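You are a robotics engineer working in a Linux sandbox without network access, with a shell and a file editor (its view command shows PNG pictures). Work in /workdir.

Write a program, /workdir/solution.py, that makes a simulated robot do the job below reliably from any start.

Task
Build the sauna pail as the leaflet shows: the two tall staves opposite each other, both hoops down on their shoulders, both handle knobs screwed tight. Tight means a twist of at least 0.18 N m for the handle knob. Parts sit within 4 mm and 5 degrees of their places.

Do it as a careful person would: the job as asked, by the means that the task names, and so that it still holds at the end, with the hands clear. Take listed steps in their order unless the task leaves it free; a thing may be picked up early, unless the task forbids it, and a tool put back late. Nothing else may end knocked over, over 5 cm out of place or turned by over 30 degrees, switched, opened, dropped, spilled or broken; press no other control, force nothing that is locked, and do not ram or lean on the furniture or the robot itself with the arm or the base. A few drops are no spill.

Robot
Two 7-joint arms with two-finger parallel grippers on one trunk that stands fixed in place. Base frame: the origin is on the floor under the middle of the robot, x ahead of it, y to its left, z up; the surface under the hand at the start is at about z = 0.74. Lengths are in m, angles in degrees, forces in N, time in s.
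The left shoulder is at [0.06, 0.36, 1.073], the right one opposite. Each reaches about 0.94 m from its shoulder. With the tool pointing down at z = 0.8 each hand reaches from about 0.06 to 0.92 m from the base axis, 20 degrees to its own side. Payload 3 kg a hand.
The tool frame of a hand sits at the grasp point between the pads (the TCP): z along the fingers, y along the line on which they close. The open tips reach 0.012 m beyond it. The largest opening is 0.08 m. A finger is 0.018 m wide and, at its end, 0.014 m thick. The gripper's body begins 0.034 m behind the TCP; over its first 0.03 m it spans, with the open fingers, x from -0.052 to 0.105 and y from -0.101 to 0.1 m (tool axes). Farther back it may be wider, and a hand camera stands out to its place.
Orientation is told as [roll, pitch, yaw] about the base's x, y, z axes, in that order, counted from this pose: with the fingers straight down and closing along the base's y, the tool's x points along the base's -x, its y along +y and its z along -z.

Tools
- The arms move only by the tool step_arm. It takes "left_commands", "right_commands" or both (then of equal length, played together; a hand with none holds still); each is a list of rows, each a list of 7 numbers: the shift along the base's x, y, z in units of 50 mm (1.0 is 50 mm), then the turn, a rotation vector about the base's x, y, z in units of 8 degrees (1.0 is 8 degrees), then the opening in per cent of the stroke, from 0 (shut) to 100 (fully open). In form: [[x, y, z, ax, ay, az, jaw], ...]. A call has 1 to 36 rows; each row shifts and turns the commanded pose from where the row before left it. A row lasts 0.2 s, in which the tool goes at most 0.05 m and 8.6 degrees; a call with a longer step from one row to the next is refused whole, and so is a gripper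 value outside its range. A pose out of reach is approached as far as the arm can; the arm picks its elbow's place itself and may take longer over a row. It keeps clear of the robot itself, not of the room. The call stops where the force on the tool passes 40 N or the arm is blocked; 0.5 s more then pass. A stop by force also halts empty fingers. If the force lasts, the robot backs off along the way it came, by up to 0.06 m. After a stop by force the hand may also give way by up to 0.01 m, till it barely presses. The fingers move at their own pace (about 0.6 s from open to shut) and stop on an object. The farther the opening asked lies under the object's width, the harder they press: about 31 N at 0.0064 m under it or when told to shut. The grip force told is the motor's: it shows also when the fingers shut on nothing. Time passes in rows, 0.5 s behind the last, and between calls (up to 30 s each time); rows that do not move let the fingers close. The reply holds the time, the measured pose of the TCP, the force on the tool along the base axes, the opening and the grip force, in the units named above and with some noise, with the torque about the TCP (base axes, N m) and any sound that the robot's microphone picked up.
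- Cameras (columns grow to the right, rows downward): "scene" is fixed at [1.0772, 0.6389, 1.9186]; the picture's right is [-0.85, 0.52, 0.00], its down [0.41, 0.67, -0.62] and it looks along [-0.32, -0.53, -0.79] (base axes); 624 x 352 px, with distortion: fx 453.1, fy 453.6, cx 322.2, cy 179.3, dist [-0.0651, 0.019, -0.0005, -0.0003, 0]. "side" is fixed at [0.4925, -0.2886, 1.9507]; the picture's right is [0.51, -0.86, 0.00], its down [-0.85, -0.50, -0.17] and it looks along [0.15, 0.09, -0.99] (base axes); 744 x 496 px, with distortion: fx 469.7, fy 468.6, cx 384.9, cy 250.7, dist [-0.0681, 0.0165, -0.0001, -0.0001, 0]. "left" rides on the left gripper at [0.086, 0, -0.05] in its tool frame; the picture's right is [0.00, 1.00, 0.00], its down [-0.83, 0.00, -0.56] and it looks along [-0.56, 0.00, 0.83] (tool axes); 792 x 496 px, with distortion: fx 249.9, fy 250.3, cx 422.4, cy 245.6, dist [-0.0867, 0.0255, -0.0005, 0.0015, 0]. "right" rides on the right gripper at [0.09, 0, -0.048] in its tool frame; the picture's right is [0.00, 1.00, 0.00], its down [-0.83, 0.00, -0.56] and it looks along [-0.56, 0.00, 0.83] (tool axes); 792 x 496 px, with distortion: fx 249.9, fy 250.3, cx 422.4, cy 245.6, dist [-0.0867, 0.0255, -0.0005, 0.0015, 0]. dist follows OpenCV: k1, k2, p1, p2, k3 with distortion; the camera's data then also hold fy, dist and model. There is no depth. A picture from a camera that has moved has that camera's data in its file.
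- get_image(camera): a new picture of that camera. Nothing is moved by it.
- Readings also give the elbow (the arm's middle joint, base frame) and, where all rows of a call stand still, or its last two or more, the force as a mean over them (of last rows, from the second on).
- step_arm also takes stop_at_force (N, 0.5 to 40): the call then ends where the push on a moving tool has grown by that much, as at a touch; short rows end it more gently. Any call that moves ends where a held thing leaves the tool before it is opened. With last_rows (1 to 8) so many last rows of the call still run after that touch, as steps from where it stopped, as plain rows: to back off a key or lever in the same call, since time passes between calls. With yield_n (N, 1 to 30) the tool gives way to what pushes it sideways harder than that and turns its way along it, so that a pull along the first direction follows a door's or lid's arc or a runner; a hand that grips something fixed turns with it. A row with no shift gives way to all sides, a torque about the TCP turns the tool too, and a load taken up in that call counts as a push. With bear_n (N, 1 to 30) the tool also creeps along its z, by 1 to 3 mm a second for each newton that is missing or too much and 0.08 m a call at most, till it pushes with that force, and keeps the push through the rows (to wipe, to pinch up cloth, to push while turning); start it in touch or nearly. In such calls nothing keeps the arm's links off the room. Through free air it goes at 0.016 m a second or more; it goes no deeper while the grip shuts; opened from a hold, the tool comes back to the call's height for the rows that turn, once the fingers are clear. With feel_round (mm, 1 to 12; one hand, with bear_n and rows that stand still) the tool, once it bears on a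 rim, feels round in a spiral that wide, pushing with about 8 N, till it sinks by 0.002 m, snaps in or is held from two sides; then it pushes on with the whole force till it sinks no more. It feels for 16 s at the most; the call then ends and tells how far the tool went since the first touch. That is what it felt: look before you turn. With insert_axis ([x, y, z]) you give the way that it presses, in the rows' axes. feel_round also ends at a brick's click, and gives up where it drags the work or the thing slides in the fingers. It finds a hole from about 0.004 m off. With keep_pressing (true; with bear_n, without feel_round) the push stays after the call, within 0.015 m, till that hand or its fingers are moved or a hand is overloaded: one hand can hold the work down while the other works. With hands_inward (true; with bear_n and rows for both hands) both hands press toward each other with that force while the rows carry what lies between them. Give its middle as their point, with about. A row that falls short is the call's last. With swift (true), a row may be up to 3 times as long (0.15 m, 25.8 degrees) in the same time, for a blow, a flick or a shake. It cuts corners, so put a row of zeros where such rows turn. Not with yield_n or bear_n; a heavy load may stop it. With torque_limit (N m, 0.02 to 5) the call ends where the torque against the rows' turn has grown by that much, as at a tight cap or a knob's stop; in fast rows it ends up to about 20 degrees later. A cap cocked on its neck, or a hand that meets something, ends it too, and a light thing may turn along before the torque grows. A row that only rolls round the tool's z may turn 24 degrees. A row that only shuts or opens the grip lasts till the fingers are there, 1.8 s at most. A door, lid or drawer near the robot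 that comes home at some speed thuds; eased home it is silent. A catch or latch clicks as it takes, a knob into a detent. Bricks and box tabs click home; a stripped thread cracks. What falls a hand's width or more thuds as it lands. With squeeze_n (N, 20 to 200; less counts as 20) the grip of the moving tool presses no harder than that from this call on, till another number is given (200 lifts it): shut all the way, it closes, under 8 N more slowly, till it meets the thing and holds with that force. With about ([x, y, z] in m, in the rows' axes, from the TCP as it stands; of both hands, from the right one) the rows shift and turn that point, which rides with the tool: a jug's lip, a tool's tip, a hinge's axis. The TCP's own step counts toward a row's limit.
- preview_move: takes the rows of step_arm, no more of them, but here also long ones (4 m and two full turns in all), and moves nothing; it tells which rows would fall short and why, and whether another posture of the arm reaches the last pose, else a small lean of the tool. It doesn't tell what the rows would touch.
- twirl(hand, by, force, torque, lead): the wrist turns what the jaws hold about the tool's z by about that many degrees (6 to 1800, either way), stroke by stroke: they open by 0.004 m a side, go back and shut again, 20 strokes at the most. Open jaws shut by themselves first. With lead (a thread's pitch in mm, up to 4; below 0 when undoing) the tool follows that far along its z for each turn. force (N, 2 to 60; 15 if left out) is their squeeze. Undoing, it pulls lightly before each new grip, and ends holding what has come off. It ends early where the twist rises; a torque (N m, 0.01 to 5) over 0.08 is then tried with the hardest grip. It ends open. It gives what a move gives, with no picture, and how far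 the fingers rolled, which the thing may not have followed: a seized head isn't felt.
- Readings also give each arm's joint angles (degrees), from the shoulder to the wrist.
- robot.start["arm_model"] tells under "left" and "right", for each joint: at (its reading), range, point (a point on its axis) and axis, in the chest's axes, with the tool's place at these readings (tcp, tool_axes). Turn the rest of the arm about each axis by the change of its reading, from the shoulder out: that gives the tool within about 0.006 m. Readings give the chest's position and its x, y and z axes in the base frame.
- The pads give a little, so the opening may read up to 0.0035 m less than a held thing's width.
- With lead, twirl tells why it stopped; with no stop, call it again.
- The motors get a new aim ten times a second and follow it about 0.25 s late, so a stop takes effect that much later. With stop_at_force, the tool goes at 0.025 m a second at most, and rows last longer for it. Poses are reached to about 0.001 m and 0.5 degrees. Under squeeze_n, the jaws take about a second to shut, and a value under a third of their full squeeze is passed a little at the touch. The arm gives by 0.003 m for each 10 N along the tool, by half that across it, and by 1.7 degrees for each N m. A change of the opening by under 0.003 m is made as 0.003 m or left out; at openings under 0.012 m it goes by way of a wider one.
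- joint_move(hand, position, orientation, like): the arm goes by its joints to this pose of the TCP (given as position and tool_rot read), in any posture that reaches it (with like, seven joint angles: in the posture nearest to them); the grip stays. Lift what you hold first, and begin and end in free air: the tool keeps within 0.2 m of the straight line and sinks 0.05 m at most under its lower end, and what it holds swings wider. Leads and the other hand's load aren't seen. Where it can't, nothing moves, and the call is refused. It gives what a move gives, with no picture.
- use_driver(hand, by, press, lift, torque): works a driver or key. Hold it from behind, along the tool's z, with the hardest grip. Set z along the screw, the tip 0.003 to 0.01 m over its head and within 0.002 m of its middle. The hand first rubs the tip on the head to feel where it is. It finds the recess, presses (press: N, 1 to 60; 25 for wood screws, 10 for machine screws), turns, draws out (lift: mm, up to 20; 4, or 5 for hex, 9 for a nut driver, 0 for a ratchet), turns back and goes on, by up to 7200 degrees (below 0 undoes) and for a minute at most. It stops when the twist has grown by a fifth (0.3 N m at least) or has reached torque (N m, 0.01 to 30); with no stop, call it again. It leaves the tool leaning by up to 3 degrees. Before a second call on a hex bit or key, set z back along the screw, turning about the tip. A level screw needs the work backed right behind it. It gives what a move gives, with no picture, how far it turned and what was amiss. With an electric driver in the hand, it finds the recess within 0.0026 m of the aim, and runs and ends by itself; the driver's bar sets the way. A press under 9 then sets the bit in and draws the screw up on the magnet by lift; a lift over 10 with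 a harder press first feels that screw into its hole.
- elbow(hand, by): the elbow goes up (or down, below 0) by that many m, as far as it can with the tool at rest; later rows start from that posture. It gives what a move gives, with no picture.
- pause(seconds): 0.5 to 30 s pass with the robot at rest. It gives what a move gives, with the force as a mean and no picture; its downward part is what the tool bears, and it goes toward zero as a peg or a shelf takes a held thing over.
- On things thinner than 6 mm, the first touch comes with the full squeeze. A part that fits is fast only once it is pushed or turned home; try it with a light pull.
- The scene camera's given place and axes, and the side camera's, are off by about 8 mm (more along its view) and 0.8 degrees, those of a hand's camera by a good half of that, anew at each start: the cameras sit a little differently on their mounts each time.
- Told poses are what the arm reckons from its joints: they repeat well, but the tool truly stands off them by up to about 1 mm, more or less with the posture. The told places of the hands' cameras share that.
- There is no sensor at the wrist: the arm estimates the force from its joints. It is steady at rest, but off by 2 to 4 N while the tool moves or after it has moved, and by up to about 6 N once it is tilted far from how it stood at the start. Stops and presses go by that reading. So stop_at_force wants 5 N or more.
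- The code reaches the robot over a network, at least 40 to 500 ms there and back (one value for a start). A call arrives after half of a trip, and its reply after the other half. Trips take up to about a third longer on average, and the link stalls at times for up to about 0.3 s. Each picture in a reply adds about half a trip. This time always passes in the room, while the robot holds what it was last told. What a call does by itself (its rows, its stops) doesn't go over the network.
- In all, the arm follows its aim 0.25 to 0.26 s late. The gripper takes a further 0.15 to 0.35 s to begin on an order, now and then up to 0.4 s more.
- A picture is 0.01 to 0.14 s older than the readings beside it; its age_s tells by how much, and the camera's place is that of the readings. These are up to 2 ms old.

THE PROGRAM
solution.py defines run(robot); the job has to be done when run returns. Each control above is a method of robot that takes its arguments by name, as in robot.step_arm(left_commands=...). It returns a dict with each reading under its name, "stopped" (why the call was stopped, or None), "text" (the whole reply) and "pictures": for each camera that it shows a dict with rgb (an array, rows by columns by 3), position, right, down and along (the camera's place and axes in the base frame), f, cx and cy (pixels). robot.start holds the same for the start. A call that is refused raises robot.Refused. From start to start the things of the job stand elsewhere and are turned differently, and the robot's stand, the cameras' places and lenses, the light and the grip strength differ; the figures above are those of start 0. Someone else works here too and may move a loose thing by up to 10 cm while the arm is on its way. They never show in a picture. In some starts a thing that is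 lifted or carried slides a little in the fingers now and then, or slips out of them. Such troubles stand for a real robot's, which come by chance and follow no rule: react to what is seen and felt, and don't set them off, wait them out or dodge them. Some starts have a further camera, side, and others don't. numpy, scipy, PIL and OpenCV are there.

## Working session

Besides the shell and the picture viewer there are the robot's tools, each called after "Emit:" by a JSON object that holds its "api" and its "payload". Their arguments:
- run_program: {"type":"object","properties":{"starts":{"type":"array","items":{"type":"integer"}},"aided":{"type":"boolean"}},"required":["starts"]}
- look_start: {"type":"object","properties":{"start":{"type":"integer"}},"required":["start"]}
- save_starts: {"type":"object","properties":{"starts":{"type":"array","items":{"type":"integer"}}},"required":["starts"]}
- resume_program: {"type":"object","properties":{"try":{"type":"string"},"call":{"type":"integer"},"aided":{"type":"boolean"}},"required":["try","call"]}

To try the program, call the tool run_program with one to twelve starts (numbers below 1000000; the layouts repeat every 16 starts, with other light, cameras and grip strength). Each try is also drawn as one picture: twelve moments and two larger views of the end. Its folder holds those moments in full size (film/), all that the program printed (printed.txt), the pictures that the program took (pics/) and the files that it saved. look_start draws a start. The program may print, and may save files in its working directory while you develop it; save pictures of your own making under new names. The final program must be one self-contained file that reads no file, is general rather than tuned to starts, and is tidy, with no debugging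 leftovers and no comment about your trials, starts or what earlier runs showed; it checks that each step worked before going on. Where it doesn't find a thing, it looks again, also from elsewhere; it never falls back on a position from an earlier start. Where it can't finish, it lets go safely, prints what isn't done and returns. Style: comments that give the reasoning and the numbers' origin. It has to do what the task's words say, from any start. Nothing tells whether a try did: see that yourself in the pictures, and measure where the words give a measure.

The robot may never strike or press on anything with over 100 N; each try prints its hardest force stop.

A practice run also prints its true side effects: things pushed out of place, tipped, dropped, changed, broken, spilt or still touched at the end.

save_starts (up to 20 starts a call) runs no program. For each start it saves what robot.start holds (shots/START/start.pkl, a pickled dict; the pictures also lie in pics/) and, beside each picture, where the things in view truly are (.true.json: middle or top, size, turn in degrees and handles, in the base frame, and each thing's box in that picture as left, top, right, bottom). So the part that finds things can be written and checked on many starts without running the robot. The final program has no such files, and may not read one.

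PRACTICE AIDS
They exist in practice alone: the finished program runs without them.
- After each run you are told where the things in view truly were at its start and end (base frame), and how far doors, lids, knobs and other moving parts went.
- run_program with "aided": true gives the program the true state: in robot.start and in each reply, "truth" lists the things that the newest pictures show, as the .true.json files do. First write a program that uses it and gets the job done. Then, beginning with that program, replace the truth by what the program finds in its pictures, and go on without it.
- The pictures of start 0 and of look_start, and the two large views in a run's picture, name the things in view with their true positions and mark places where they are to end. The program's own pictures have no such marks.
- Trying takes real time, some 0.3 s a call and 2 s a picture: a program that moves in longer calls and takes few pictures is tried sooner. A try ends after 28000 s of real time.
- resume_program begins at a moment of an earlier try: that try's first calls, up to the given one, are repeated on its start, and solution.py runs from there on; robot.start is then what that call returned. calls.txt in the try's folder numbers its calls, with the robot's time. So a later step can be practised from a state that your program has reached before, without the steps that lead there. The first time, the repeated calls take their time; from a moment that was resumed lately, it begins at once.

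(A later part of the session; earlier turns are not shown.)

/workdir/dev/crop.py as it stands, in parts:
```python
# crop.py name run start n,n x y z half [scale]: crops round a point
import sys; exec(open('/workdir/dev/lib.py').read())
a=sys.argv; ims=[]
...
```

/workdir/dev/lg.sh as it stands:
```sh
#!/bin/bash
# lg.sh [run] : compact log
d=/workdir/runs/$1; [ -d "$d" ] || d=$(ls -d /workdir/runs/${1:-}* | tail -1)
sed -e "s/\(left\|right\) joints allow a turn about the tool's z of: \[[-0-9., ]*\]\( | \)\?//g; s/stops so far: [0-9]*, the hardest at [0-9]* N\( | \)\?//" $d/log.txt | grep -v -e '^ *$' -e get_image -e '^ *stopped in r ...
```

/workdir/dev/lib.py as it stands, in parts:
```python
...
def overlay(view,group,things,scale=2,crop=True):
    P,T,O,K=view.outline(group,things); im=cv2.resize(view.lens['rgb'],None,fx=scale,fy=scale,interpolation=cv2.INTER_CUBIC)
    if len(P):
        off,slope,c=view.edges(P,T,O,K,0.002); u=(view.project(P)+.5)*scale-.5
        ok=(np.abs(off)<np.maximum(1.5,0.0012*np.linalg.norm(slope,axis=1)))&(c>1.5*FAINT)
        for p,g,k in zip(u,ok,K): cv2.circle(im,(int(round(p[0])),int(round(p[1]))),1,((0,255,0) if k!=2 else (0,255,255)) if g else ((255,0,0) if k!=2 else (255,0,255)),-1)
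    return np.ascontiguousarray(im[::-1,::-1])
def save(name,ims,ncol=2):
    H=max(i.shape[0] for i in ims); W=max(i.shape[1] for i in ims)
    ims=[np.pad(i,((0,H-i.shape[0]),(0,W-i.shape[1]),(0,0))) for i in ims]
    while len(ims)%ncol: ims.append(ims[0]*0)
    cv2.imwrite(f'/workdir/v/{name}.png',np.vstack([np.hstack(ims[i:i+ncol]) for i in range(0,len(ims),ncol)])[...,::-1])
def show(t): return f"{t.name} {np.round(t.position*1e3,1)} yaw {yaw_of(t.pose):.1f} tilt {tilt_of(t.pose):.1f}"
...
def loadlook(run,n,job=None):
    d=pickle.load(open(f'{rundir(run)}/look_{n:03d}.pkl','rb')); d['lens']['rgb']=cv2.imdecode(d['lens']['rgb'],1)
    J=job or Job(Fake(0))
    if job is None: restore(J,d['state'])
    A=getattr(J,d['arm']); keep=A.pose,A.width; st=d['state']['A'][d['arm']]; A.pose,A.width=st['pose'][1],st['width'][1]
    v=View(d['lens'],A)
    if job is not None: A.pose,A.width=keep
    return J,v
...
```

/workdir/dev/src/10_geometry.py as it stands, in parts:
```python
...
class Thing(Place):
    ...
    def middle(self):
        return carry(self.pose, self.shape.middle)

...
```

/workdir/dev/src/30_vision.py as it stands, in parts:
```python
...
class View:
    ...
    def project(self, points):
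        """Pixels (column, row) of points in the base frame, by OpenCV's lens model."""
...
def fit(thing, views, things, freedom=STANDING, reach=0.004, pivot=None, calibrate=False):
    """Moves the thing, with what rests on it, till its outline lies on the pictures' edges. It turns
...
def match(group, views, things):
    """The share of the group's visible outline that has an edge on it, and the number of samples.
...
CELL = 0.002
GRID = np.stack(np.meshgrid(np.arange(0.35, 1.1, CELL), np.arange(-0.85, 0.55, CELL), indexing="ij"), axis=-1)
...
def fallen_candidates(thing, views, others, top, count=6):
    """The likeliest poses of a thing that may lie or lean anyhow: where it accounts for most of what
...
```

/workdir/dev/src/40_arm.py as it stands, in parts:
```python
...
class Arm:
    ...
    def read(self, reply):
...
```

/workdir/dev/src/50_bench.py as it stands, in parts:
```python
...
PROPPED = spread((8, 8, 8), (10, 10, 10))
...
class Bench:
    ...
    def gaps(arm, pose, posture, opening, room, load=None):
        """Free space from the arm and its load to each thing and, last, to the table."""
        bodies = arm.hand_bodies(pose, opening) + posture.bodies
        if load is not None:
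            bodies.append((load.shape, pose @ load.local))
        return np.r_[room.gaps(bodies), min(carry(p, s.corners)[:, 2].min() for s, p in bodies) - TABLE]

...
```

```bash
cd /workdir; dev/lg.sh 041_start42 | grep -v -e '^#' -e arrived | cut -c1-200 | head -60; ls runs/041_start42/look* | head -30 | xargs -n1 basename | tr '\n' ' '
```

```text
 > STATE 327 locate 
 > search False 0.00 n=126 first knob [719.9 -363. 740.] yaw 16.6 tilt 0.0
 > search True 0.93 n=191 first knob [627.4 -410.1 755.9] yaw 110.8 tilt 88.5 mid [618. -413. 756.] xup -0.88
 > search True 0.90 n=142 first knob [627.7 -410.5 756.2] yaw -72.4 tilt 90.0 mid [618. -414. 756.] xup -0.87
 > STATE 348 set_knob first knob
 > PICK right first knob [627.7 -410.5 756.2] yaw -72.4 tilt 90.0 [0. -90. -30.] [-0.004 0.003 0.012]
 > track first knob ok 0.94 n=42 moved [-0.8 -1.2 -0.1] [-5.3 3.1 -0.] -> first knob [627.4 -409.1 756.3] yaw -66.3 tilt 90.0
 > follow first knob ok 0.86 n=16 in hand [0. -0.3 1.3] [-0.3 0.4 0.]
 > follow first knob ok 0.84 n=21 in hand [-0.2 -0.4 1.4] [-0.6 0.4 0.1]
 > track first knob ok 0.95 n=36 moved [-1.4 -1.2 3.6] [-5.8 3.4 -0.] -> first knob [623.8 -435. 754.4] yaw -65.7 tilt 90.0
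 > PICK right first knob [623.8 -435. 754.4] yaw -65.7 tilt 90.0 [150. 55. 0.] [-0.008 0.005 0.019]
 > track first knob FAILED 0.38 n=50 moved [0. 0. 0.] [0. 0. 0.] -> first knob [623.8 -435. 754.4] yaw -65.7 tilt 90.0
 > search False 0.72 n=106 first knob [623.8 -435. 754.4] yaw -65.7 tilt 90.0 mid [615. -439. 754.] xup -0.87
 > search False 0.63 n=171 first knob [623.8 -435. 754.4] yaw -65.7 tilt 90.0 mid [615. -439. 754.] xup -0.87
 > TROUBLE the first knob is not where it was
 > STATE 378 set_knob first knob
 > PICK right first knob [623.8 -435. 754.4] yaw -65.7 tilt 90.0 [150. 55. 0.] [-0.008 0.005 0.019]
 > track first knob FAILED 0.30 n=50 moved [0. 0. 0.] [0. 0. 0.] -> first knob [623.8 -435. 754.4] yaw -65.7 tilt 90.0
 > search False 0.71 n=100 first knob [623.8 -435. 754.4] yaw -65.7 tilt 90.0 mid [615. -439. 754.] xup -0.87
 > search False 0.62 n=163 first knob [623.8 -435. 754.4] yaw -65.7 tilt 90.0 mid [615. -439. 754.] xup -0.87
 > TROUBLE the first knob is not where it was
 > STATE 394 set_knob first knob
 > PICK right first knob [623.8 -435. 754.4] yaw -65.7 tilt 90.0 [150. 55. 0.] [-0.008 0.005 0.019]
 > track first knob FAILED 0.28 n=50 moved [0. 0. 0.] [0. 0. 0.] -> first knob [623.8 -435. 754.4] yaw -65.7 tilt 90.0
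 > search False 0.69 n=104 first knob [623.8 -435. 754.4] yaw -65.7 tilt 90.0 mid [615. -439. 754.] xup -0.87
 > search False 0.60 n=170 first knob [623.8 -435. 754.4] yaw -65.7 tilt 90.0 mid [615. -439. 754.] xup -0.87
 > TROUBLE the first knob is not where it was
 > STATE 412 set_knob first knob
 > PICK right first knob [623.8 -435. 754.4] yaw -65.7 tilt 90.0 [150. 55. 0.] [-0.008 0.005 0.019]
 > track first knob FAILED 0.32 n=50 moved [0. 0. 0.] [0. 0. 0.] -> first knob [623.8 -435. 754.4] yaw -65.7 tilt 90.0
 > search False 0.71 n=112 first knob [623.8 -435. 754.4] yaw -65.7 tilt 90.0 mid [615. -439. 754.] xup -0.87
 > search False 0.63 n=181 first knob [623.8 -435. 754.4] yaw -65.7 tilt 90.0 mid [615. -439. 754.] xup -0.87
 > TROUBLE the first knob is not where it was
 > STATE 429 set_knob first knob
 > PICK right first knob [623.8 -435. 754.4] yaw -65.7 tilt 90.0 [150. 55. 0.] [-0.008 0.005 0.019]
 > track first knob FAILED 0.36 n=50 moved [0. 0. 0.] [0. 0. 0.] -> first knob [623.8 -435. 754.4] yaw -65.7 tilt 90.0
 > search False 0.71 n=105 first knob [623.8 -435. 754.4] yaw -65.7 tilt 90.0 mid [615. -439. 754.] xup -0.87
 > search False 0.63 n=174 first knob [623.8 -435. 754.4] yaw -65.7 tilt 90.0 mid [615. -439. 754.] xup -0.87
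 > TROUBLE the first knob is not where it was
 > TROUBLE the first knob is not where it was
 > GAVE UP the first knob is not where it was confirm:1135 < pick:1219 < lay_ready:1705 < make_room:1688 < fetch:1729 < start_knob:1779 < set_knob:1832 < attempt:1921
 > STATE 445 finish 
 > STATE 448 end
look_330.pkl look_332.pkl look_334.pkl look_336.pkl look_338.pkl look_340.pkl look_342.pkl look_344.pkl look_346.pkl look_348.pkl look_351.pkl look_355.pkl look_357.pkl look_361.pkl look_364.pkl look_366.pkl look_368.pkl look_370.pkl look_372.pkl look_374.pkl look_376.pkl look_378.pkl look_380.pkl look_382.pkl look_384.pkl look_386.pkl look_388.pkl look_390.pkl look_392.pkl look_394.pkl 
```

```bash
cd /workdir; cat dev/ov.py dev/crop.py; cat > dev/t26.py <<'EOF'
import sys
exec(open('/workdir/dev/lib.py').read())
def say(*a): pass
run=(int(sys.argv[1]),int(sys.argv[2])); which=sys.argv[3]; ims=[]
for n in map(int,sys.argv[4].split(',')):
    J,v=loadlook(run,n); t=J.knobs[int(which)]
    im=overlay(v,[t],J.things,4); u=(v.project(t.middle[None])[0]+.5)*4; H,W=im.shape[:2]; u=np.array([W-u[0],H-u[1]]).astype(int)
    im=np.pad(im,((250,250),(250,250),(0,0)))[u[1]+50:u[1]+450,u[0]+50:u[0]+450].copy(); cv2.putText(im,str(n),(5,20),0,.7,(255,255,255),2); ims.append(im)
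save('k',ims,4)
EOF
python dev/t26.py 41 42 0 344,348,351,355,357,361,364,366,368,370,372,374
```

```text
# ov.py name run start n[,n..] [run start n ...]: overlays of all known things, in the state before each look's fit
import sys; exec(open('/workdir/dev/lib.py').read())
a=sys.argv[2:]; ims=[]; sc=1.2
if a[0].startswith('x'): sc=float(a.pop(0)[1:])
for r,s,ns in zip(a[0::3],a[1::3],a[2::3]):
    for n in ns.split(','):
        J,v=loadlook((int(r),int(s)),int(n)); im=overlay(v,J.things,J.things,sc); cv2.putText(im,f'{r}/{s}/{n}',(5,20),0,.6,(255,255,0),2); ims.append(im)
save(sys.argv[1],ims,2 if len(ims)>1 else 1)
# crop.py name run start n,n x y z half [scale]: crops round a point
import sys; exec(open('/workdir/dev/lib.py').read())
a=sys.argv; ims=[]
for n in a[4].split(','):
    J,v=loadlook((int(a[2]),int(a[3])),int(n)); p=np.array([float(x) for x in a[5:8]]); u=v.project(p[None])[0].astype(int); h=int(a[8]); sc=float(a[9]) if len(a)>9 else 3
    im=np.pad(v.lens['rgb'],((h,h),(h,h),(0,0)))
    if (u<0).any() or u[0]>792 or u[1]>496: continue
    ims.append(cv2.resize(im[u[1]:u[1]+2*h,u[0]:u[0]+2*h][::-1,::-1],None,fx=sc,fy=sc,interpolation=cv2.INTER_CUBIC))
save(a[1],ims,min(3,len(ims)))
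```

View /workdir/v/k.png

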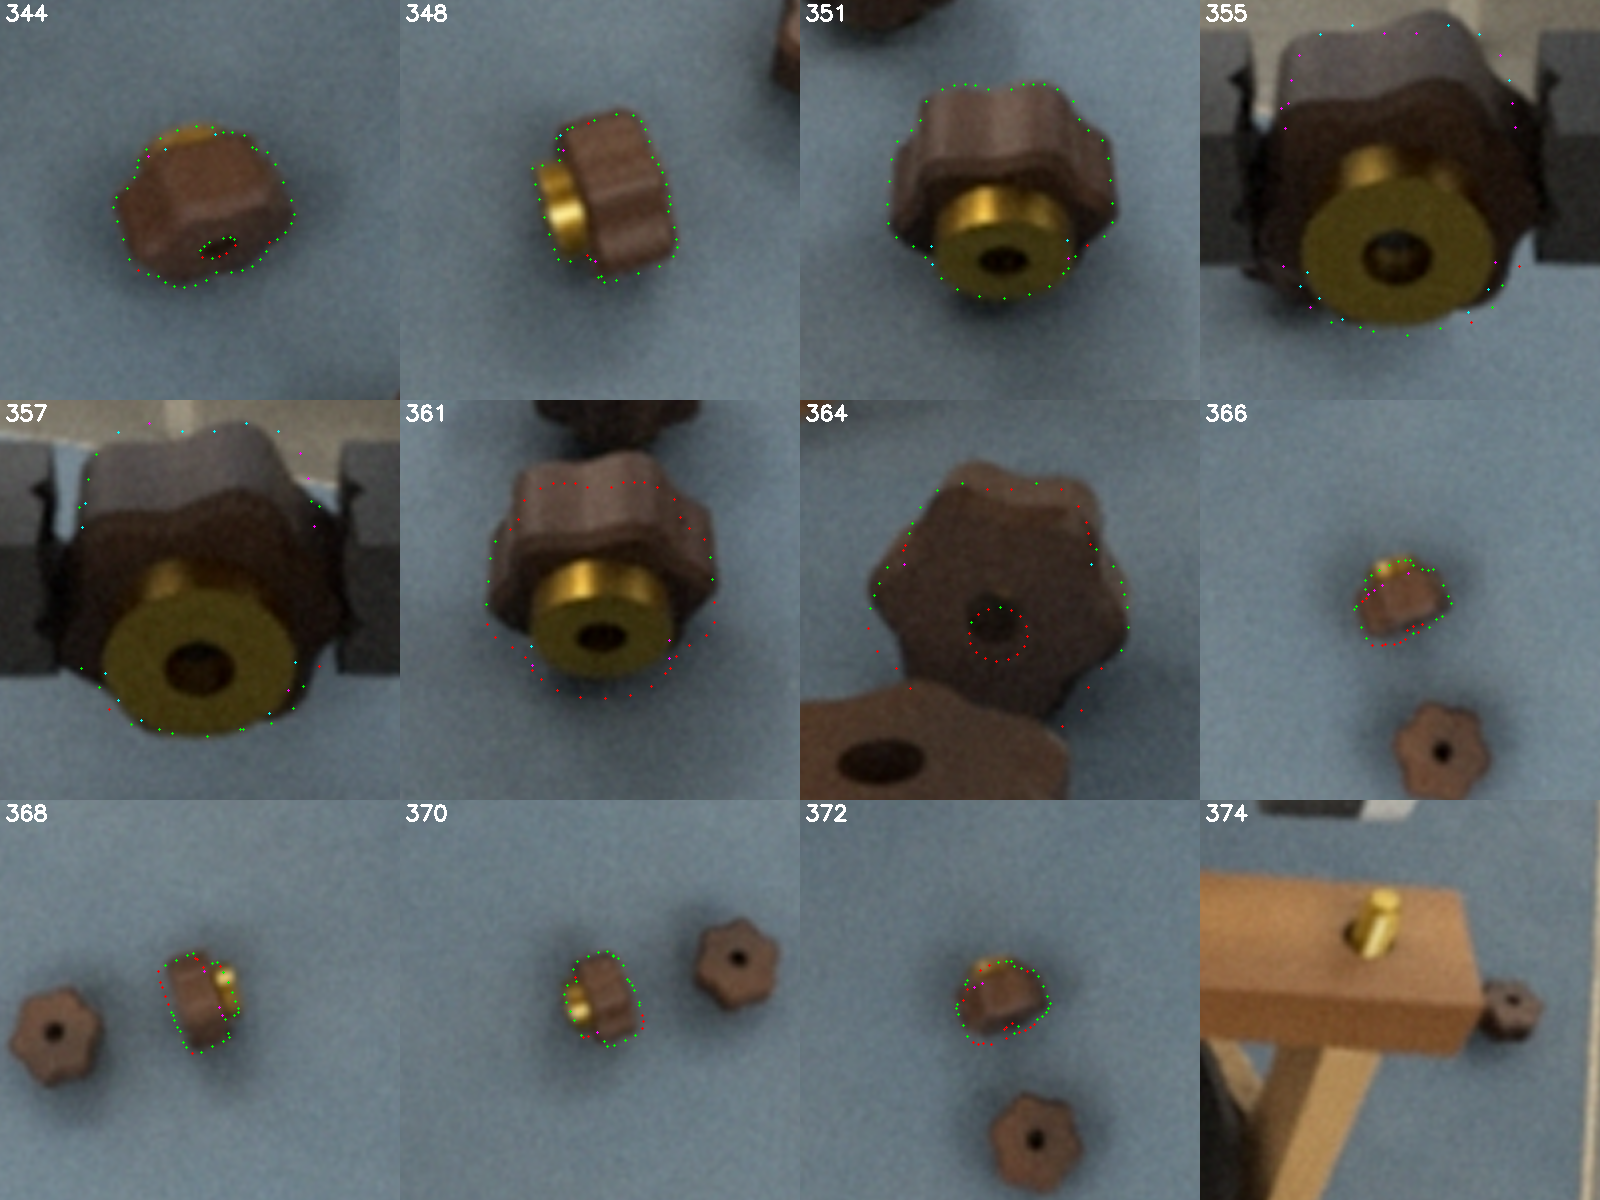

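```bash
cd /workdir; cat > dev/t27.py <<'EOF'
import sys
exec(open('/workdir/dev/lib.py').read())
def say(*a): pass
J,v=loadlook((41,42),366); t=J.knobs[0]
views=[loadlook((41,42),n,J)[1] for n in (366,368,370)]
print(show(t),show(J.knobs[1]))
room=J.room([t]); p0=t.pose
for p in fallen_candidates(t,views,room.things,J.top)+[p0]:
    t.pose=p; a=np.round(t.middle*1e3); fit(t,views,J.things,PROPPED,0.008); print(a,np.round(t.middle*1e3,1),show(t),match([t],views,J.things),room.gaps([(t.shape,t.pose)]).min())
i=((t.middle[:2]-GRID[0,0])/CELL).astype(int); print(J.top[i[0]-20:i[0]+20:2,i[1]-20:i[1]+20:2])
EOF
python dev/t27.py
```

```text
first knob [ 623.8 -435.   754.4] yaw -65.7 tilt 90.0 second knob [ 568.2 -451.2  739.4] yaw 15.8 tilt 0.0
[ 937. -447.  803.] [ 931.4 -444.2  804.3] first knob [ 933.8 -453.8  802.7] yaw -31.0 tilt 80.7 (np.float64(0.2921108742004264), np.float64(117.25)) 0.03
[ 939. -446.  798.] [ 938.5 -445.6  797.7] first knob [ 928.6 -445.4  796.2] yaw -97.3 tilt 81.2 (np.float64(0.3493670886075949), np.float64(98.75)) 0.03
[ 940. -446.  799.] [ 938.3 -445.7  797.7] first knob [ 928.4 -445.8  796.1] yaw -84.6 tilt 80.7 (np.float64(0.3308270676691729), np.float64(99.75)) 0.03
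[ 937. -446.  803.] [ 932.2 -445.6  807. ] first knob [ 934.  -435.8  806.9] yaw -11.0 tilt 89.4 (np.float64(0.3425287356321839), np.float64(108.75)) 0.03
[ 940. -447.  798.] [ 937.9 -445.8  798.9] first knob [ 927.9 -445.7  797.8] yaw 83.8 tilt 83.3 (np.float64(0.3341232227488152), np.float64(105.5)) 0.03
[ 939. -446.  798.] [ 937.1 -446.   799.8] first knob [ 927.2 -446.9  799.1] yaw 82.4 tilt 85.7 (np.float64(0.35396039603960394), np.float64(101.0)) 0.03
[ 615. -439.  754.] [ 616.4 -438.9  756.2] first knob [ 625.8 -435.6  756.3] yaw -68.6 tilt 90.6 (np.float64(0.9552941176470588), np.float64(106.25)) 0.024134892970323563
[[1 1 1 1 1 1 1 1 1 1 1 1 1 1 1 1 1 1 1 1]
 [1 1 1 1 1 1 1 1 1 1 1 1 1 1 1 1 1 1 1 1]
 [1 1 1 1 1 1 1 1 1 1 1 1 1 1 1 1 1 1 1 1]
 [1 1 1 1 1 1 1 1 1 1 1 1 1 1 1 1 1 1 1 1]
 [1 1 1 1 1 1 1 1 1 1 1 1 1 1 1 1 1 1 1 1]
 [1 1 1 1 1 1 1 1 1 1 1 1 1 1 1 1 1 1 1 1]
 [1 1 1 1 1 1 1 1 1 1 1 1 1 1 1 1 1 1 1 1]
 [1 1 1 1 1 1 1 1 1 1 1 1 1 1 1 1 1 1 1 1]
 [1 1 1 1 1 1 1 1 1 1 1 1 1 1 1 1 1 1 1 1]
 [1 1 1 1 1 1 1 1 1 1 1 1 1 1 1 1 1 1 1 1]
 [1 1 1 1 1 1 1 1 1 1 1 1 1 1 1 1 1 1 1 1]
 [1 1 1 1 1 1 1 1 1 1 1 1 1 1 1 1 1 1 1 1]
 [1 1 1 1 1 1 1 1 1 1 1 1 1 1 1 1 1 1 1 1]
 [1 1 1 1 1 1 1 1 1 1 1 1 1 1 1 1 1 1 1 1]
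 [1 1 1 1 1 1 1 1 1 1 1 1 1 1 1 1 1 1 1 1]
 [1 1 1 1 1 1 1 1 1 1 1 1 1 1 1 1 1 1 1 1]
 [1 1 1 1 1 1 1 1 1 1 1 1 1 1 1 1 1 1 1 1]
 [1 1 1 1 1 1 1 1 1 1 1 1 1 1 1 1 1 1 1 1]
 [1 1 1 1 1 1 1 1 1 1 1 1 1 1 1 1 1 1 1 1]
 [1 1 1 1 1 1 1 1 1 1 1 1 1 1 1 1 1 1 1 1]]
```

```bash
cd /workdir; dev/lg.sh 041_start42 | awk '/^#349/,/^#364/' | cut -c1-220; grep -n "hardest" runs/041_start42/log.txt | head -2 | cut -c1-300; dev/lg.sh 036_start42 | awk '/STATE 320/,/STATE 327/' | cut -c1-200
```

```text
#349 t=1072.7 right rows=36 p=[0.6159, -0.4152, 0.8063] r=[-0.1, 0.1, -169.9] F=[-1.3, -0.1, 3.1] w=0.0457 g=0.0
#350 t=1074.4 right rows=3 p=[0.6155, -0.4149, 0.8045] r=[0.0, 0.1, -162.4] F=[-1.5, -1.8, 3.6] w=0.0457 g=0.0
 > arrived [-1. 0.5 0.4] [-0. 0.1 -0.] posture (-204, 1, (0.475), ([0.28, -0.38, 1.31])) elbow [0.27 -0.45 1.31]
 > track first knob ok 0.94 n=42 moved [-0.8 -1.2 -0.1] [-5.3 3.1 -0.] -> first knob [627.4 -409.1 756.3] yaw -66.3 tilt 90.0
#352 t=1078.1 right rows=9 p=[0.6147, -0.4152, 0.7616] r=[0.0, 0.1, -156.2] F=[0.9, -1.0, 3.1] w=0.0457 g=0.0
#353 t=1080.2 right rows=2 p=[0.6147, -0.4152, 0.7617] r=[0.0, 0.1, -156.2] F=[0.9, -1.0, 3.1] w=0.0284 g=44.0
#354 t=1082.6 right rows=7 p=[0.6165, -0.4139, 0.8114] r=[0.0, 0.1, -156.2] F=[-0.4, -1.1, 1.8] w=0.0284 g=43.4
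 > follow first knob ok 0.86 n=16 in hand [0. -0.3 1.3] [-0.3 0.4 0.]
#356 t=1085.2 right rows=3 p=[0.6144, -0.4401, 0.7868] r=[0.3, 0.4, -162.6] F=[-0.3, 0.1, 1.7] w=0.0284 g=44.0
 > arrived [-2.1 0.6 0.7] [0. 0. 0.1] posture (-204, 1, (0.479), ([0.29, -0.4 , 1.3])) elbow [0.28 -0.46 1.3]
 > follow first knob ok 0.84 n=21 in hand [-0.2 -0.4 1.4] [-0.6 0.4 0.1]
#358 t=1088.7 right rows=9 touch p=[0.6141, -0.4403, 0.7606] r=[0.3, 0.4, -162.6] F=[-0.1, -0.2, 2.6] w=0.0284 g=43.6 stop=row 9: TOUCH
#359 t=1090.3 right rows=2 p=[0.6142, -0.4402, 0.7606] r=[0.3, 0.4, -162.6] F=[-0.2, -0.2, 2.7] w=0.0464 g=0.1
#360 t=1092.7 right rows=6 p=[0.6147, -0.4399, 0.8007] r=[0.3, 0.4, -162.6] F=[-1.3, -2.2, 2.0] w=0.0464 g=0.0
 > track first knob ok 0.95 n=36 moved [-1.4 -1.2 3.6] [-5.8 3.4 -0.] -> first knob [623.8 -435. 754.4] yaw -65.7 tilt 90.0
 > PICK right first knob [623.8 -435. 754.4] yaw -65.7 tilt 90.0 [150. 55. 0.] [-0.008 0.005 0.019]
#362 t=1100.6 right rows=26 p=[0.6052, -0.4448, 0.803] r=[0.1, -34.5, 24.6] F=[-1.9, 0.0, 1.9] w=0.0464 g=0.1
#363 t=1103.0 elbow right rows=0 {'by': 0.04276455745565588} p=[0.6055, -0.4444, 0.803] r=[0.1, -34.5, 24.7] F=[-2.7, 0.4, 2.8] w=0.0464 g=0.0
 > arrived [1.7 -1. -1.] [-0.3 0.5 -0.3] posture (22, 5, (0.459), ([0.28, -0.49, 1.27])) elbow [0.24 -0.55 1.27]
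 > track first knob FAILED 0.38 n=50 moved [0. 0. 0.] [0. 0. 0.] -> first knob [623.8 -435. 754.4] yaw -65.7 tilt 90.0
#365 t=1106.7 right rows=9 p=[0.6221, -0.434, 1.0409] r=[-0.1, 0.0, -0.2] F=[-1.4, -1.3, 1.7] w=0.0464 g=0.1
 > arrived [1.7 1. -0.9] [0.1 0. 0.2] posture (-8, 1, (0.511), ([0.17, -0.37, 1.38])) elbow [0.17 -0.38 1.38]
#367 t=1111.5 right rows=15 p=[0.6252, -0.4339, 1.0396] r=[0.3, -0.3, 90.0] F=[-2.0, 0.1, 1.7] w=0.0464 g=0.1
 > arrived [-1.1 -1.4 0.4] [-0.3 -0.3 -0.] posture (-98, 1, (0.511), ([0.17, -0.37, 1.38])) elbow [0.17 -0.38 1.38]
#369 t=1118.6 right rows=26 p=[0.6232, -0.4342, 1.0392] r=[-0.3, 0.2, -89.6] F=[-0.3, -0.5, 2.0] w=0.0464 g=0.0
 > arrived [0.8 -0.6 0.8] [0.3 0.2 -0.4] posture (82, 1, (0.511), ([0.17, -0.37, 1.38])) elbow [0.17 -0.38 1.38]
 > search False 0.72 n=106 first knob [623.8 -435. 754.4] yaw -65.7 tilt 90.0 mid [615. -439. 754.] xup -0.87
#371 t=1130.2 right rows=15 p=[0.6001, -0.4509, 1.0405] r=[0.1, 0.2, 0.0] F=[-0.7, 1.1, 1.5] w=0.0464 g=0.0
 > arrived [-0.1 -0.9 -0.5] [-0.1 0.2 0.] posture (-10, 1, (0.491), ([0.15, -0.37, 1.39])) elbow [0.15 -0.38 1.39]
#373 t=1134.4 right rows=12 p=[0.7002, -0.1994, 1.04] r=[-0.3, -0.1, -69.8] F=[-1.3, -1.5, 1.3] w=0.0464 g=0.1
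 > arrived [0.5 0.4 0.] [0.3 -0.1 -0.2] posture (84, 0, (0.598), ([0.24, -0.31, 1.34])) elbow [0.25 -0.33 1.34]
#375 t=1139.1 right rows=14 p=[0.5998, 0.049, 1.0394] r=[0.4, -0.2, 10.0] F=[-0.4, 0.0, 1.4] w=0.0464 g=0.0
 > arrived [0.4 -1. 0.6] [-0.4 -0.2 -0.] posture (28, 1, (0.615), ([0.23, -0.24, 1.33])) elbow [0.25 -0.27 1.32]
#377 t=1143.9 right rows=15 p=[0.699, -0.1999, 1.0399] r=[0.1, 0.2, 100.1] F=[-1.0, 0.7, 1.8] w=0.0464 g=0.1
 > arrived [-0.3 1. 0.1] [-0.1 0.2 -0.1] posture (-86, 0, (0.598), ([0.24, -0.31, 1.34])) elbow [0.26 -0.37 1.33]
 > search False 0.63 n=171 first knob [623.8 -435. 754.4] yaw -65.7 tilt 90.0 mid [615. -439. 754.] xup -0.87
 > TROUBLE the first knob is not where it was
 > STATE 378 set_knob first knob
 > PICK right first knob [623.8 -435. 754.4] yaw -65.7 tilt 90.0 [150. 55. 0.] [-0.008 0.005 0.019]
#379 t=1159.9 right rows=18 p=[0.605, -0.4419, 0.8028] r=[-0.2, -34.7, 24.4] F=[-1.6, -0.4, 1.2] w=0.0464 g=0.1
 > arrived [1.3 1.5 -0.5] [0.2 0.3 -0.1] posture (22, 5, (0.459), ([0.28, -0.49, 1.27])) elbow [0.24 -0.55 1.26]
 > track first knob FAILED 0.30 n=50 moved [0. 0. 0.] [0. 0. 0.] -> first knob [623.8 -435. 754.4] yaw -65.7 tilt 90.0
#381 t=1163.7 right rows=9 p=[0.6234, -0.4345, 1.0403] r=[-0.2, -0.4, -0.1] F=[-1.3, -1.1, 1.7] w=0.0464 g=0.0
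 > arrived [0.4 0.5 -0.3] [0.2 -0.4 0.1] posture (-8, 1, (0.511), ([0.17, -0.37, 1.38])) elbow [0.17 -0.38 1.38]
#383 t=1168.5 right rows=15 p=[0.6243, -0.4337, 1.0401] r=[0.1, -0.1, 90.0] F=[0.2, -0.1, 1.0] w=0.0464 g=0.1
 > arrived [-1.3 -0.5 -0.1] [-0.1 -0.1 -0.] posture (-98, 1, (0.511), ([0.17, -0.37, 1.38])) elbow [0.17 -0.38 1.38]
#385 t=1175.6 right rows=26 p=[0.6222, -0.4345, 1.0398] r=[-0.2, 0.4, -89.8] F=[-0.9, -0.1, 2.1] w=0.0464 g=0.1
 > arrived [0.5 -1.6 0.2] [0.2 0.4 -0.2] posture (82, 1, (0.511), ([0.17, -0.37, 1.38])) elbow [0.17 -0.38 1.38]
 > search False 0.71 n=100 first knob [623.8 -435. 754.4] yaw -65.7 tilt 90.0 mid [615. -439. 754.] xup -0.87
#387 t=1187.1 right rows=15 p=[0.5996, -0.4514, 1.0403] r=[0.4, 0.0, -0.2] F=[0.1, 0.0, 1.2] w=0.0464 g=0.0
 > arrived [0.4 -1.4 -0.3] [-0.4 -0. 0.2] posture (-10, 1, (0.491), ([0.15, -0.37, 1.39])) elbow [0.15 -0.38 1.39]
#389 t=1191.3 right rows=12 p=[0.6998, -0.1994, 1.0396] r=[-0.3, -0.1, -69.9] F=[-1.3, -0.5, 1.2] w=0.0464 g=0.0
 > arrived [0.6 0. 0.4] [0.3 -0.1 -0.1] posture (84, 0, (0.598), ([0.24, -0.31, 1.34])) elbow [0.25 -0.33 1.34]
#391 t=1196.0 right rows=14 p=[0.6009, 0.0489, 1.0406] r=[0.2, 0.0, 10.1] F=[-1.2, 0.5, 3.8] w=0.0464 g=0.1
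 > arrived [-0.7 -1.2 -0.6] [-0.2 0. -0.1] posture (28, 1, (0.615), ([0.23, -0.24, 1.33])) elbow [0.25 -0.27 1.32]
#393 t=1200.9 right rows=15 p=[0.699, -0.1996, 1.0402] r=[-0.1, 0.0, 99.8] F=[-0.2, -0.3, 1.4] w=0.0464 g=0.1
 > arrived [-0.6 0.9 -0.2] [0.1 0. 0.2] posture (-86, 0, (0.598), ([0.24, -0.31, 1.34])) elbow [0.26 -0.36 1.33]
 > search False 0.62 n=163 first knob [623.8 -435. 754.4] yaw -65.7 tilt 90.0 mid [615. -439. 754.] xup -0.87
 > TROUBLE the first knob is not where it was
 > STATE 394 set_knob first knob
 > PICK right first knob [623.8 -435. 754.4] yaw -65.7 tilt 90.0 [150. 55. 0.] [-0.008 0.005 0.019]
#395 t=1216.4 right rows=18 p=[0.6056, -0.4422, 0.8023] r=[-0.1, -34.8, 24.4] F=[-2.7, -1.7, 0.1] w=0.0464 g=0.2
#396 t=1218.6 elbow right rows=0 {'by': 0.01524895548592009} p=[0.6064, -0.4423, 0.8028] r=[-0.1, -34.8, 24.4] F=[-1.7, -0.5, 0.3] w=0.0464 g=0.1
 > arrived [0.4 0.5 0.2] [0.1 0.2 -0.1] posture (22, 5, (0.459), ([0.28, -0.49, 1.27])) elbow [0.24 -0.55 1.27]
 > track first knob FAILED 0.28 n=50 moved [0. 0. 0.] [0. 0. 0.] -> first knob [623.8 -435. 754.4] yaw -65.7 tilt 90.0
#398 t=1222.3 right rows=9 p=[0.6224, -0.4344, 1.0408] r=[-0.2, 0.1, 0.3] F=[-0.8, 0.3, 2.1] w=0.0464 g=0.1
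 > arrived [1.4 0.6 -0.8] [0.2 0.1 -0.3] posture (-8, 1, (0.511), ([0.17, -0.37, 1.38])) elbow [0.17 -0.39 1.38]
#400 t=1227.2 right rows=15 p=[0.6238, -0.4343, 1.0404] r=[0.0, 0.1, 90.1] F=[-1.1, -0.5, 1.4] w=0.0464 g=0.2
 > arrived [-0.7 -0. -0.4] [0. 0.1 -0.1] posture (-98, 1, (0.511), ([0.17, -0.37, 1.38])) elbow [0.17 -0.39 1.38]
#402 t=1234.3 right rows=26 p=[0.6219, -0.4347, 1.0403] r=[0.3, 0.1, -90.1] F=[-1.5, -2.6, 1.6] w=0.0464 g=0.0
 > arrived [0.3 -1.9 -0.3] [-0.3 0.1 0.1] posture (82, 1, (0.511), ([0.17, -0.37, 1.38])) elbow [0.17 -0.38 1.38]
 > search False 0.69 n=104 first knob [623.8 -435. 754.4] yaw -65.7 tilt 90.0 mid [615. -439. 754.] xup -0.87
#404 t=1245.8 right rows=15 p=[0.6001, -0.4513, 1.0401] r=[-0.1, -0.1, 0.1] F=[0.9, -0.7, 1.1] w=0.0464 g=0.1
 > arrived [-0.1 -1.3 -0.1] [0.1 -0.1 -0.1] posture (-10, 1, (0.491), ([0.15, -0.37, 1.39])) elbow [0.15 -0.38 1.39]
#406 t=1250.1 right rows=12 p=[0.7006, -0.1995, 1.0401] r=[0.0, -0.2, -69.8] F=[0.0, -1.3, 1.6] w=0.0464 g=0.0
 > arrived [0.3 0.7 -0.1] [-0. -0.2 -0.2] posture (84, 0, (0.598), ([0.24, -0.31, 1.34])) elbow [0.26 -0.35 1.33]
#408 t=1254.7 right rows=13 p=[0.5999, 0.0493, 1.0399] r=[-0.2, 0.2, 10.1] F=[0.4, 1.9, 1.9] w=0.0464 g=0.0
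 > arrived [0.2 -0.7 0.1] [0.2 0.2 -0.1] posture (28, 1, (0.615), ([0.23, -0.24, 1.33])) elbow [0.27 -0.29 1.31]
#410 t=1259.6 right rows=15 p=[0.7013, -0.1992, 1.04] r=[0.2, 0.0, 99.9] F=[-1.1, 0.7, 2.0] w=0.0464 g=0.0
#411 t=1261.4 elbow right rows=0 {'by': 0.0224733001937909} p=[0.7009, -0.1982, 1.0404] r=[0.1, 0.0, 99.9] F=[-1.5, 1.0, 2.6] w=0.0464 g=0.1
 > arrived [-1.6 -1.2 -0.4] [-0.1 -0. 0.1] posture (-86, 0, (0.598), ([0.24, -0.31, 1.34])) elbow [0.26 -0.36 1.33]
 > search False 0.60 n=170 first knob [623.8 -435. 754.4] yaw -65.7 tilt 90.0 mid [615. -439. 754.] xup -0.87
 > TROUBLE the first knob is not where it was
 > STATE 412 set_knob first knob
 > PICK right first knob [623.8 -435. 754.4] yaw -65.7 tilt 90.0 [150. 55. 0.] [-0.008 0.005 0.019]
#413 t=1277.2 right rows=18 p=[0.6051, -0.4422, 0.8027] r=[-0.4, -34.7, 24.6] F=[-0.8, -0.3, 1.1] w=0.0464 g=0.1
#414 t=1279.4 elbow right rows=0 {'by': 0.019242142887675673} p=[0.6049, -0.4422, 0.8028] r=[-0.4, -34.7, 24.6] F=[-1.4, -0.8, 2.3] w=0.0464 g=0.0
 > arrived [1.5 1.2 -0.6] [0.2 0.3 -0.3] posture (22, 5, (0.459), ([0.28, -0.49, 1.27])) elbow [0.24 -0.55 1.27]
 > track first knob FAILED 0.32 n=50 moved [0. 0. 0.] [0. 0. 0.] -> first knob [623.8 -435. 754.4] yaw -65.7 tilt 90.0
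#416 t=1283.2 right rows=9 p=[0.6225, -0.4337, 1.0404] r=[0.0, 0.1, 0.0] F=[-1.6, -1.3, 2.3] w=0.0464 g=0.1
 > arrived [1.3 1.3 -0.4] [0. 0.1 0.] posture (-8, 1, (0.511), ([0.17, -0.37, 1.38])) elbow [0.17 -0.39 1.38]
#418 t=1288.0 right rows=15 p=[0.6243, -0.4343, 1.04] r=[0.2, 0.2, 89.9] F=[0.1, 1.3, 3.1] w=0.0464 g=0.1
 > arrived [-0.7 -0.5 0.] [-0.2 0.2 0.1] posture (-98, 1, (0.511), ([0.17, -0.37, 1.38])) elbow [0.17 -0.39 1.38]
#420 t=1295.2 right rows=26 p=[0.6225, -0.4342, 1.0403] r=[0.1, -0.2, -89.9] F=[-0.3, -0.5, 1.5] w=0.0464 g=0.0
 > arrived [0.8 -1.3 -0.3] [-0.1 -0.2 -0.1] posture (82, 1, (0.511), ([0.17, -0.37, 1.38])) elbow [0.17 -0.38 1.38]
 > search False 0.71 n=112 first knob [623.8 -435. 754.4] yaw -65.7 tilt 90.0 mid [615. -439. 754.] xup -0.87
#422 t=1306.6 right rows=15 p=[0.5994, -0.4509, 1.0389] r=[0.1, 0.2, -0.1] F=[0.4, 0.8, 2.9] w=0.0464 g=0.1
 > arrived [0.6 -0.9 1.1] [-0.1 0.2 0.1] posture (-10, 1, (0.491), ([0.15, -0.37, 1.39])) elbow [0.15 -0.38 1.39]
#424 t=1310.8 right rows=12 p=[0.7001, -0.1995, 1.0395] r=[-0.5, -0.1, -69.8] F=[-0.3, -0.2, 1.6] w=0.0464 g=0.0
 > arrived [0.4 0.3 0.5] [0.5 -0.1 -0.2] posture (84, 0, (0.598), ([0.24, -0.31, 1.34])) elbow [0.25 -0.34 1.34]
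#426 t=1315.5 right rows=14 p=[0.6001, 0.0491, 1.0397] r=[0.1, 0.0, 10.1] F=[-1.1, 1.6, 1.8] w=0.0464 g=0.1
 > arrived [0.1 -0.9 0.3] [-0.1 0. -0.1] posture (28, 1, (0.615), ([0.23, -0.24, 1.33])) elbow [0.26 -0.28 1.32]
#428 t=1320.3 right rows=15 p=[0.7001, -0.1995, 1.0397] r=[0.0, 0.0, 100.1] F=[-1.4, -0.4, 1.2] w=0.0464 g=0.1
 > arrived [-0.5 -0.2 0.3] [0. 0. -0.1] posture (-86, 0, (0.598), ([0.24, -0.31, 1.34])) elbow [0.27 -0.39 1.32]
 > search False 0.63 n=181 first knob [623.8 -435. 754.4] yaw -65.7 tilt 90.0 mid [615. -439. 754.] xup -0.87
 > TROUBLE the first knob is not where it was
 > STATE 429 set_knob first knob
 > PICK right first knob [623.8 -435. 754.4] yaw -65.7 tilt 90.0 [150. 55. 0.] [-0.008 0.005 0.019]
#430 t=1336.2 right rows=18 p=[0.6052, -0.4421, 0.8036] r=[0.1, -34.7, 24.4] F=[-0.5, -0.7, 2.0] w=0.0464 g=0.2
 > arrived [0.8 1.2 -1.1] [-0.1 0.3 -0.1] posture (22, 5, (0.459), ([0.28, -0.49, 1.27])) elbow [0.24 -0.55 1.27]
 > track first knob FAILED 0.36 n=50 moved [0. 0. 0.] [0. 0. 0.] -> first knob [623.8 -435. 754.4] yaw -65.7 tilt 90.0
#432 t=1340.0 right rows=9 p=[0.6222, -0.4343, 1.0408] r=[0.0, -0.3, -0.1] F=[-0.1, 0.7, 2.1] w=0.0464 g=0.0
 > arrived [1.6 0.7 -0.8] [0. -0.3 0.1] posture (-8, 1, (0.511), ([0.17, -0.37, 1.38])) elbow [0.17 -0.38 1.38]
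#434 t=1344.9 right rows=15 p=[0.6239, -0.4345, 1.0396] r=[-0.2, 0.1, 90.0] F=[-0.7, 0.2, 3.7] w=0.0464 g=0.3
 > arrived [-0.5 -0.1 0.4] [0.2 0.1 -0.] posture (-98, 1, (0.511), ([0.17, -0.37, 1.38])) elbow [0.17 -0.38 1.38]
#436 t=1352.0 right rows=26 p=[0.6221, -0.4344, 1.0396] r=[0.0, 0.1, -89.8] F=[-1.2, -0.1, 2.4] w=0.0464 g=0.1
 > arrived [0.6 -1.7 0.4] [0. 0.1 -0.2] posture (82, 1, (0.511), ([0.17, -0.37, 1.38])) elbow [0.17 -0.38 1.38]
 > search False 0.71 n=105 first knob [623.8 -435. 754.4] yaw -65.7 tilt 90.0 mid [615. -439. 754.] xup -0.87
#438 t=1363.3 right rows=15 p=[0.5993, -0.4512, 1.0398] r=[-0.1, 0.1, 0.1] F=[0.1, 0.1, 2.1] w=0.0464 g=0.1
 > arrived [0.7 -1.2 0.2] [0.1 0.1 -0.1] posture (-10, 1, (0.491), ([0.15, -0.37, 1.39])) elbow [0.15 -0.38 1.39]
#440 t=1367.7 right rows=12 p=[0.6997, -0.2, 1.0396] r=[-0.1, 0.0, -70.0] F=[-0.1, -0.3, 2.6] w=0.0464 g=0.0
 > arrived [0.1 -0.3 0.4] [0.1 -0. 0.] posture (84, 0, (0.598), ([0.24, -0.31, 1.34])) elbow [0.25 -0.34 1.34]
#442 t=1372.5 right rows=14 p=[0.5995, 0.0492, 1.0399] r=[-0.1, 0.1, 10.0] F=[-0.9, 0.9, 1.6] w=0.0464 g=0.1
 > arrived [0.6 -0.7 0.1] [0.1 0.1 -0.] posture (28, 1, (0.615), ([0.23, -0.24, 1.33])) elbow [0.26 -0.28 1.32]
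#444 t=1377.4 right rows=15 p=[0.701, -0.2, 1.0393] r=[0.2, 0.1, 100.2] F=[-1.3, 0.1, 1.8] w=0.0464 g=0.1
 > arrived [0.2 -1. 0.7] [-0.2 0.1 -0.2] posture (-86, 0, (0.598), ([0.24, -0.31, 1.34])) elbow [0.27 -0.38 1.33]
 > search False 0.63 n=174 first knob [623.8 -435. 754.4] yaw -65.7 tilt 90.0 mid [615. -439. 754.] xup -0.87
 > TROUBLE the first knob is not where it was
 > TROUBLE the first knob is not where it was
 > GAVE UP the first knob is not where it was confirm:1135 < pick:1219 < lay_ready:1705 < make_room:1688 < fetch:1729 < start_knob:1779 < set_knob:1832 < attempt:1921
 > STATE 445 finish 
#446 t=1389.4 left rows=2 p=[0.5995, 0.6306, 1.1086] r=[-0.1, -0.1, -0.3] F=[-1.1, 0.9, -0.3] w=0.04 g=0.0
#447 t=1390.8 right rows=2 p=[0.701, -0.1998, 1.0393] r=[0.2, 0.1, 100.1] F=[-1.4, 0.2, 1.8] w=0.0464 g=0.0
#448 t=1395.1 right rows=16 p=[0.5999, -0.63, 1.1098] r=[-0.1, 0.0, 0.1] F=[-0.8, 1.2, 1.4] w=0.0464 g=0.0
 > arrived [0.1 0. 0.2] [0.1 -0. -0.1] posture (-26, 1, (0.571), ([0.17, -0.42, 1.37])) elbow [0.17 -0.43 1.37]
 > STATE 448 end
3:    right joints allow a turn about the tool's z of: [160.0, -200.0] | stops so far: 1, the hardest at 40 N
5:    right joints allow a turn about the tool's z of: [130.0, -210.0] | stops so far: 1, the hardest at 40 N
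 > STATE 320 set_knob first knob
 > PICK right first knob [623.5 -441.9 740.4] yaw 17.6 tilt 0.0 [0. 0. 0.] [0. 0. 0.015]
#321 t=975.3 right rows=35 p=[0.623, -0.4422, 0.7927] r=[-0.1, 0.4, 17.7] F=[-0.8, 0.1, 3.5] w=0.05 g=0.1
 > arrived [0.6 -0.1 2.7] [0.1 0.4 -0.1] posture (-26, 0, (0.487), ([0.29, -0.39, 1.3])) elbow [0.29 -0.37 1.3]
 > track first knob ok 1.00 n=58 moved [0.4 0.1 -0.] [-0. -0. -0.3] -> first knob [623.9 -441.7 740.4] yaw 17.3 tilt 0.0
#323 t=978.9 right rows=9 p=[0.6234, -0.4406, 0.7558] r=[0.0, -0.3, 17.7] F=[-0.6, -0.2, 1.9] w=0.05 g=0.1
#324 t=981.2 right rows=2 p=[0.6232, -0.4406, 0.7557] r=[0.0, -0.3, 17.7] F=[-0.7, 0.0, 1.8] w=0.0292 g=44.5
#325 t=983.7 right rows=7 p=[0.6244, -0.4414, 0.8053] r=[-0.1, 0.3, 17.1] F=[-0.9, -1.8, 1.0] w=0.0292 g=44.0
 > follow first knob ok 1.00 n=44 in hand [-0. -0.5 0.4] [0.1 -0.3 -0.]
#327 t=989.8 right rows=22 p=[0.7202, -0.3635, 0.9511] r=[0.1, 0.2, 16.6] F=[-1.5, -1.0, 3.0] w=0.0 g=33.7 stop=row 12: the held thing left the tool
 heard: thud | row 12: the held thing left the tool
 > TROUBLE the first knob is not in the fingers
 > STATE 327 locate 
```

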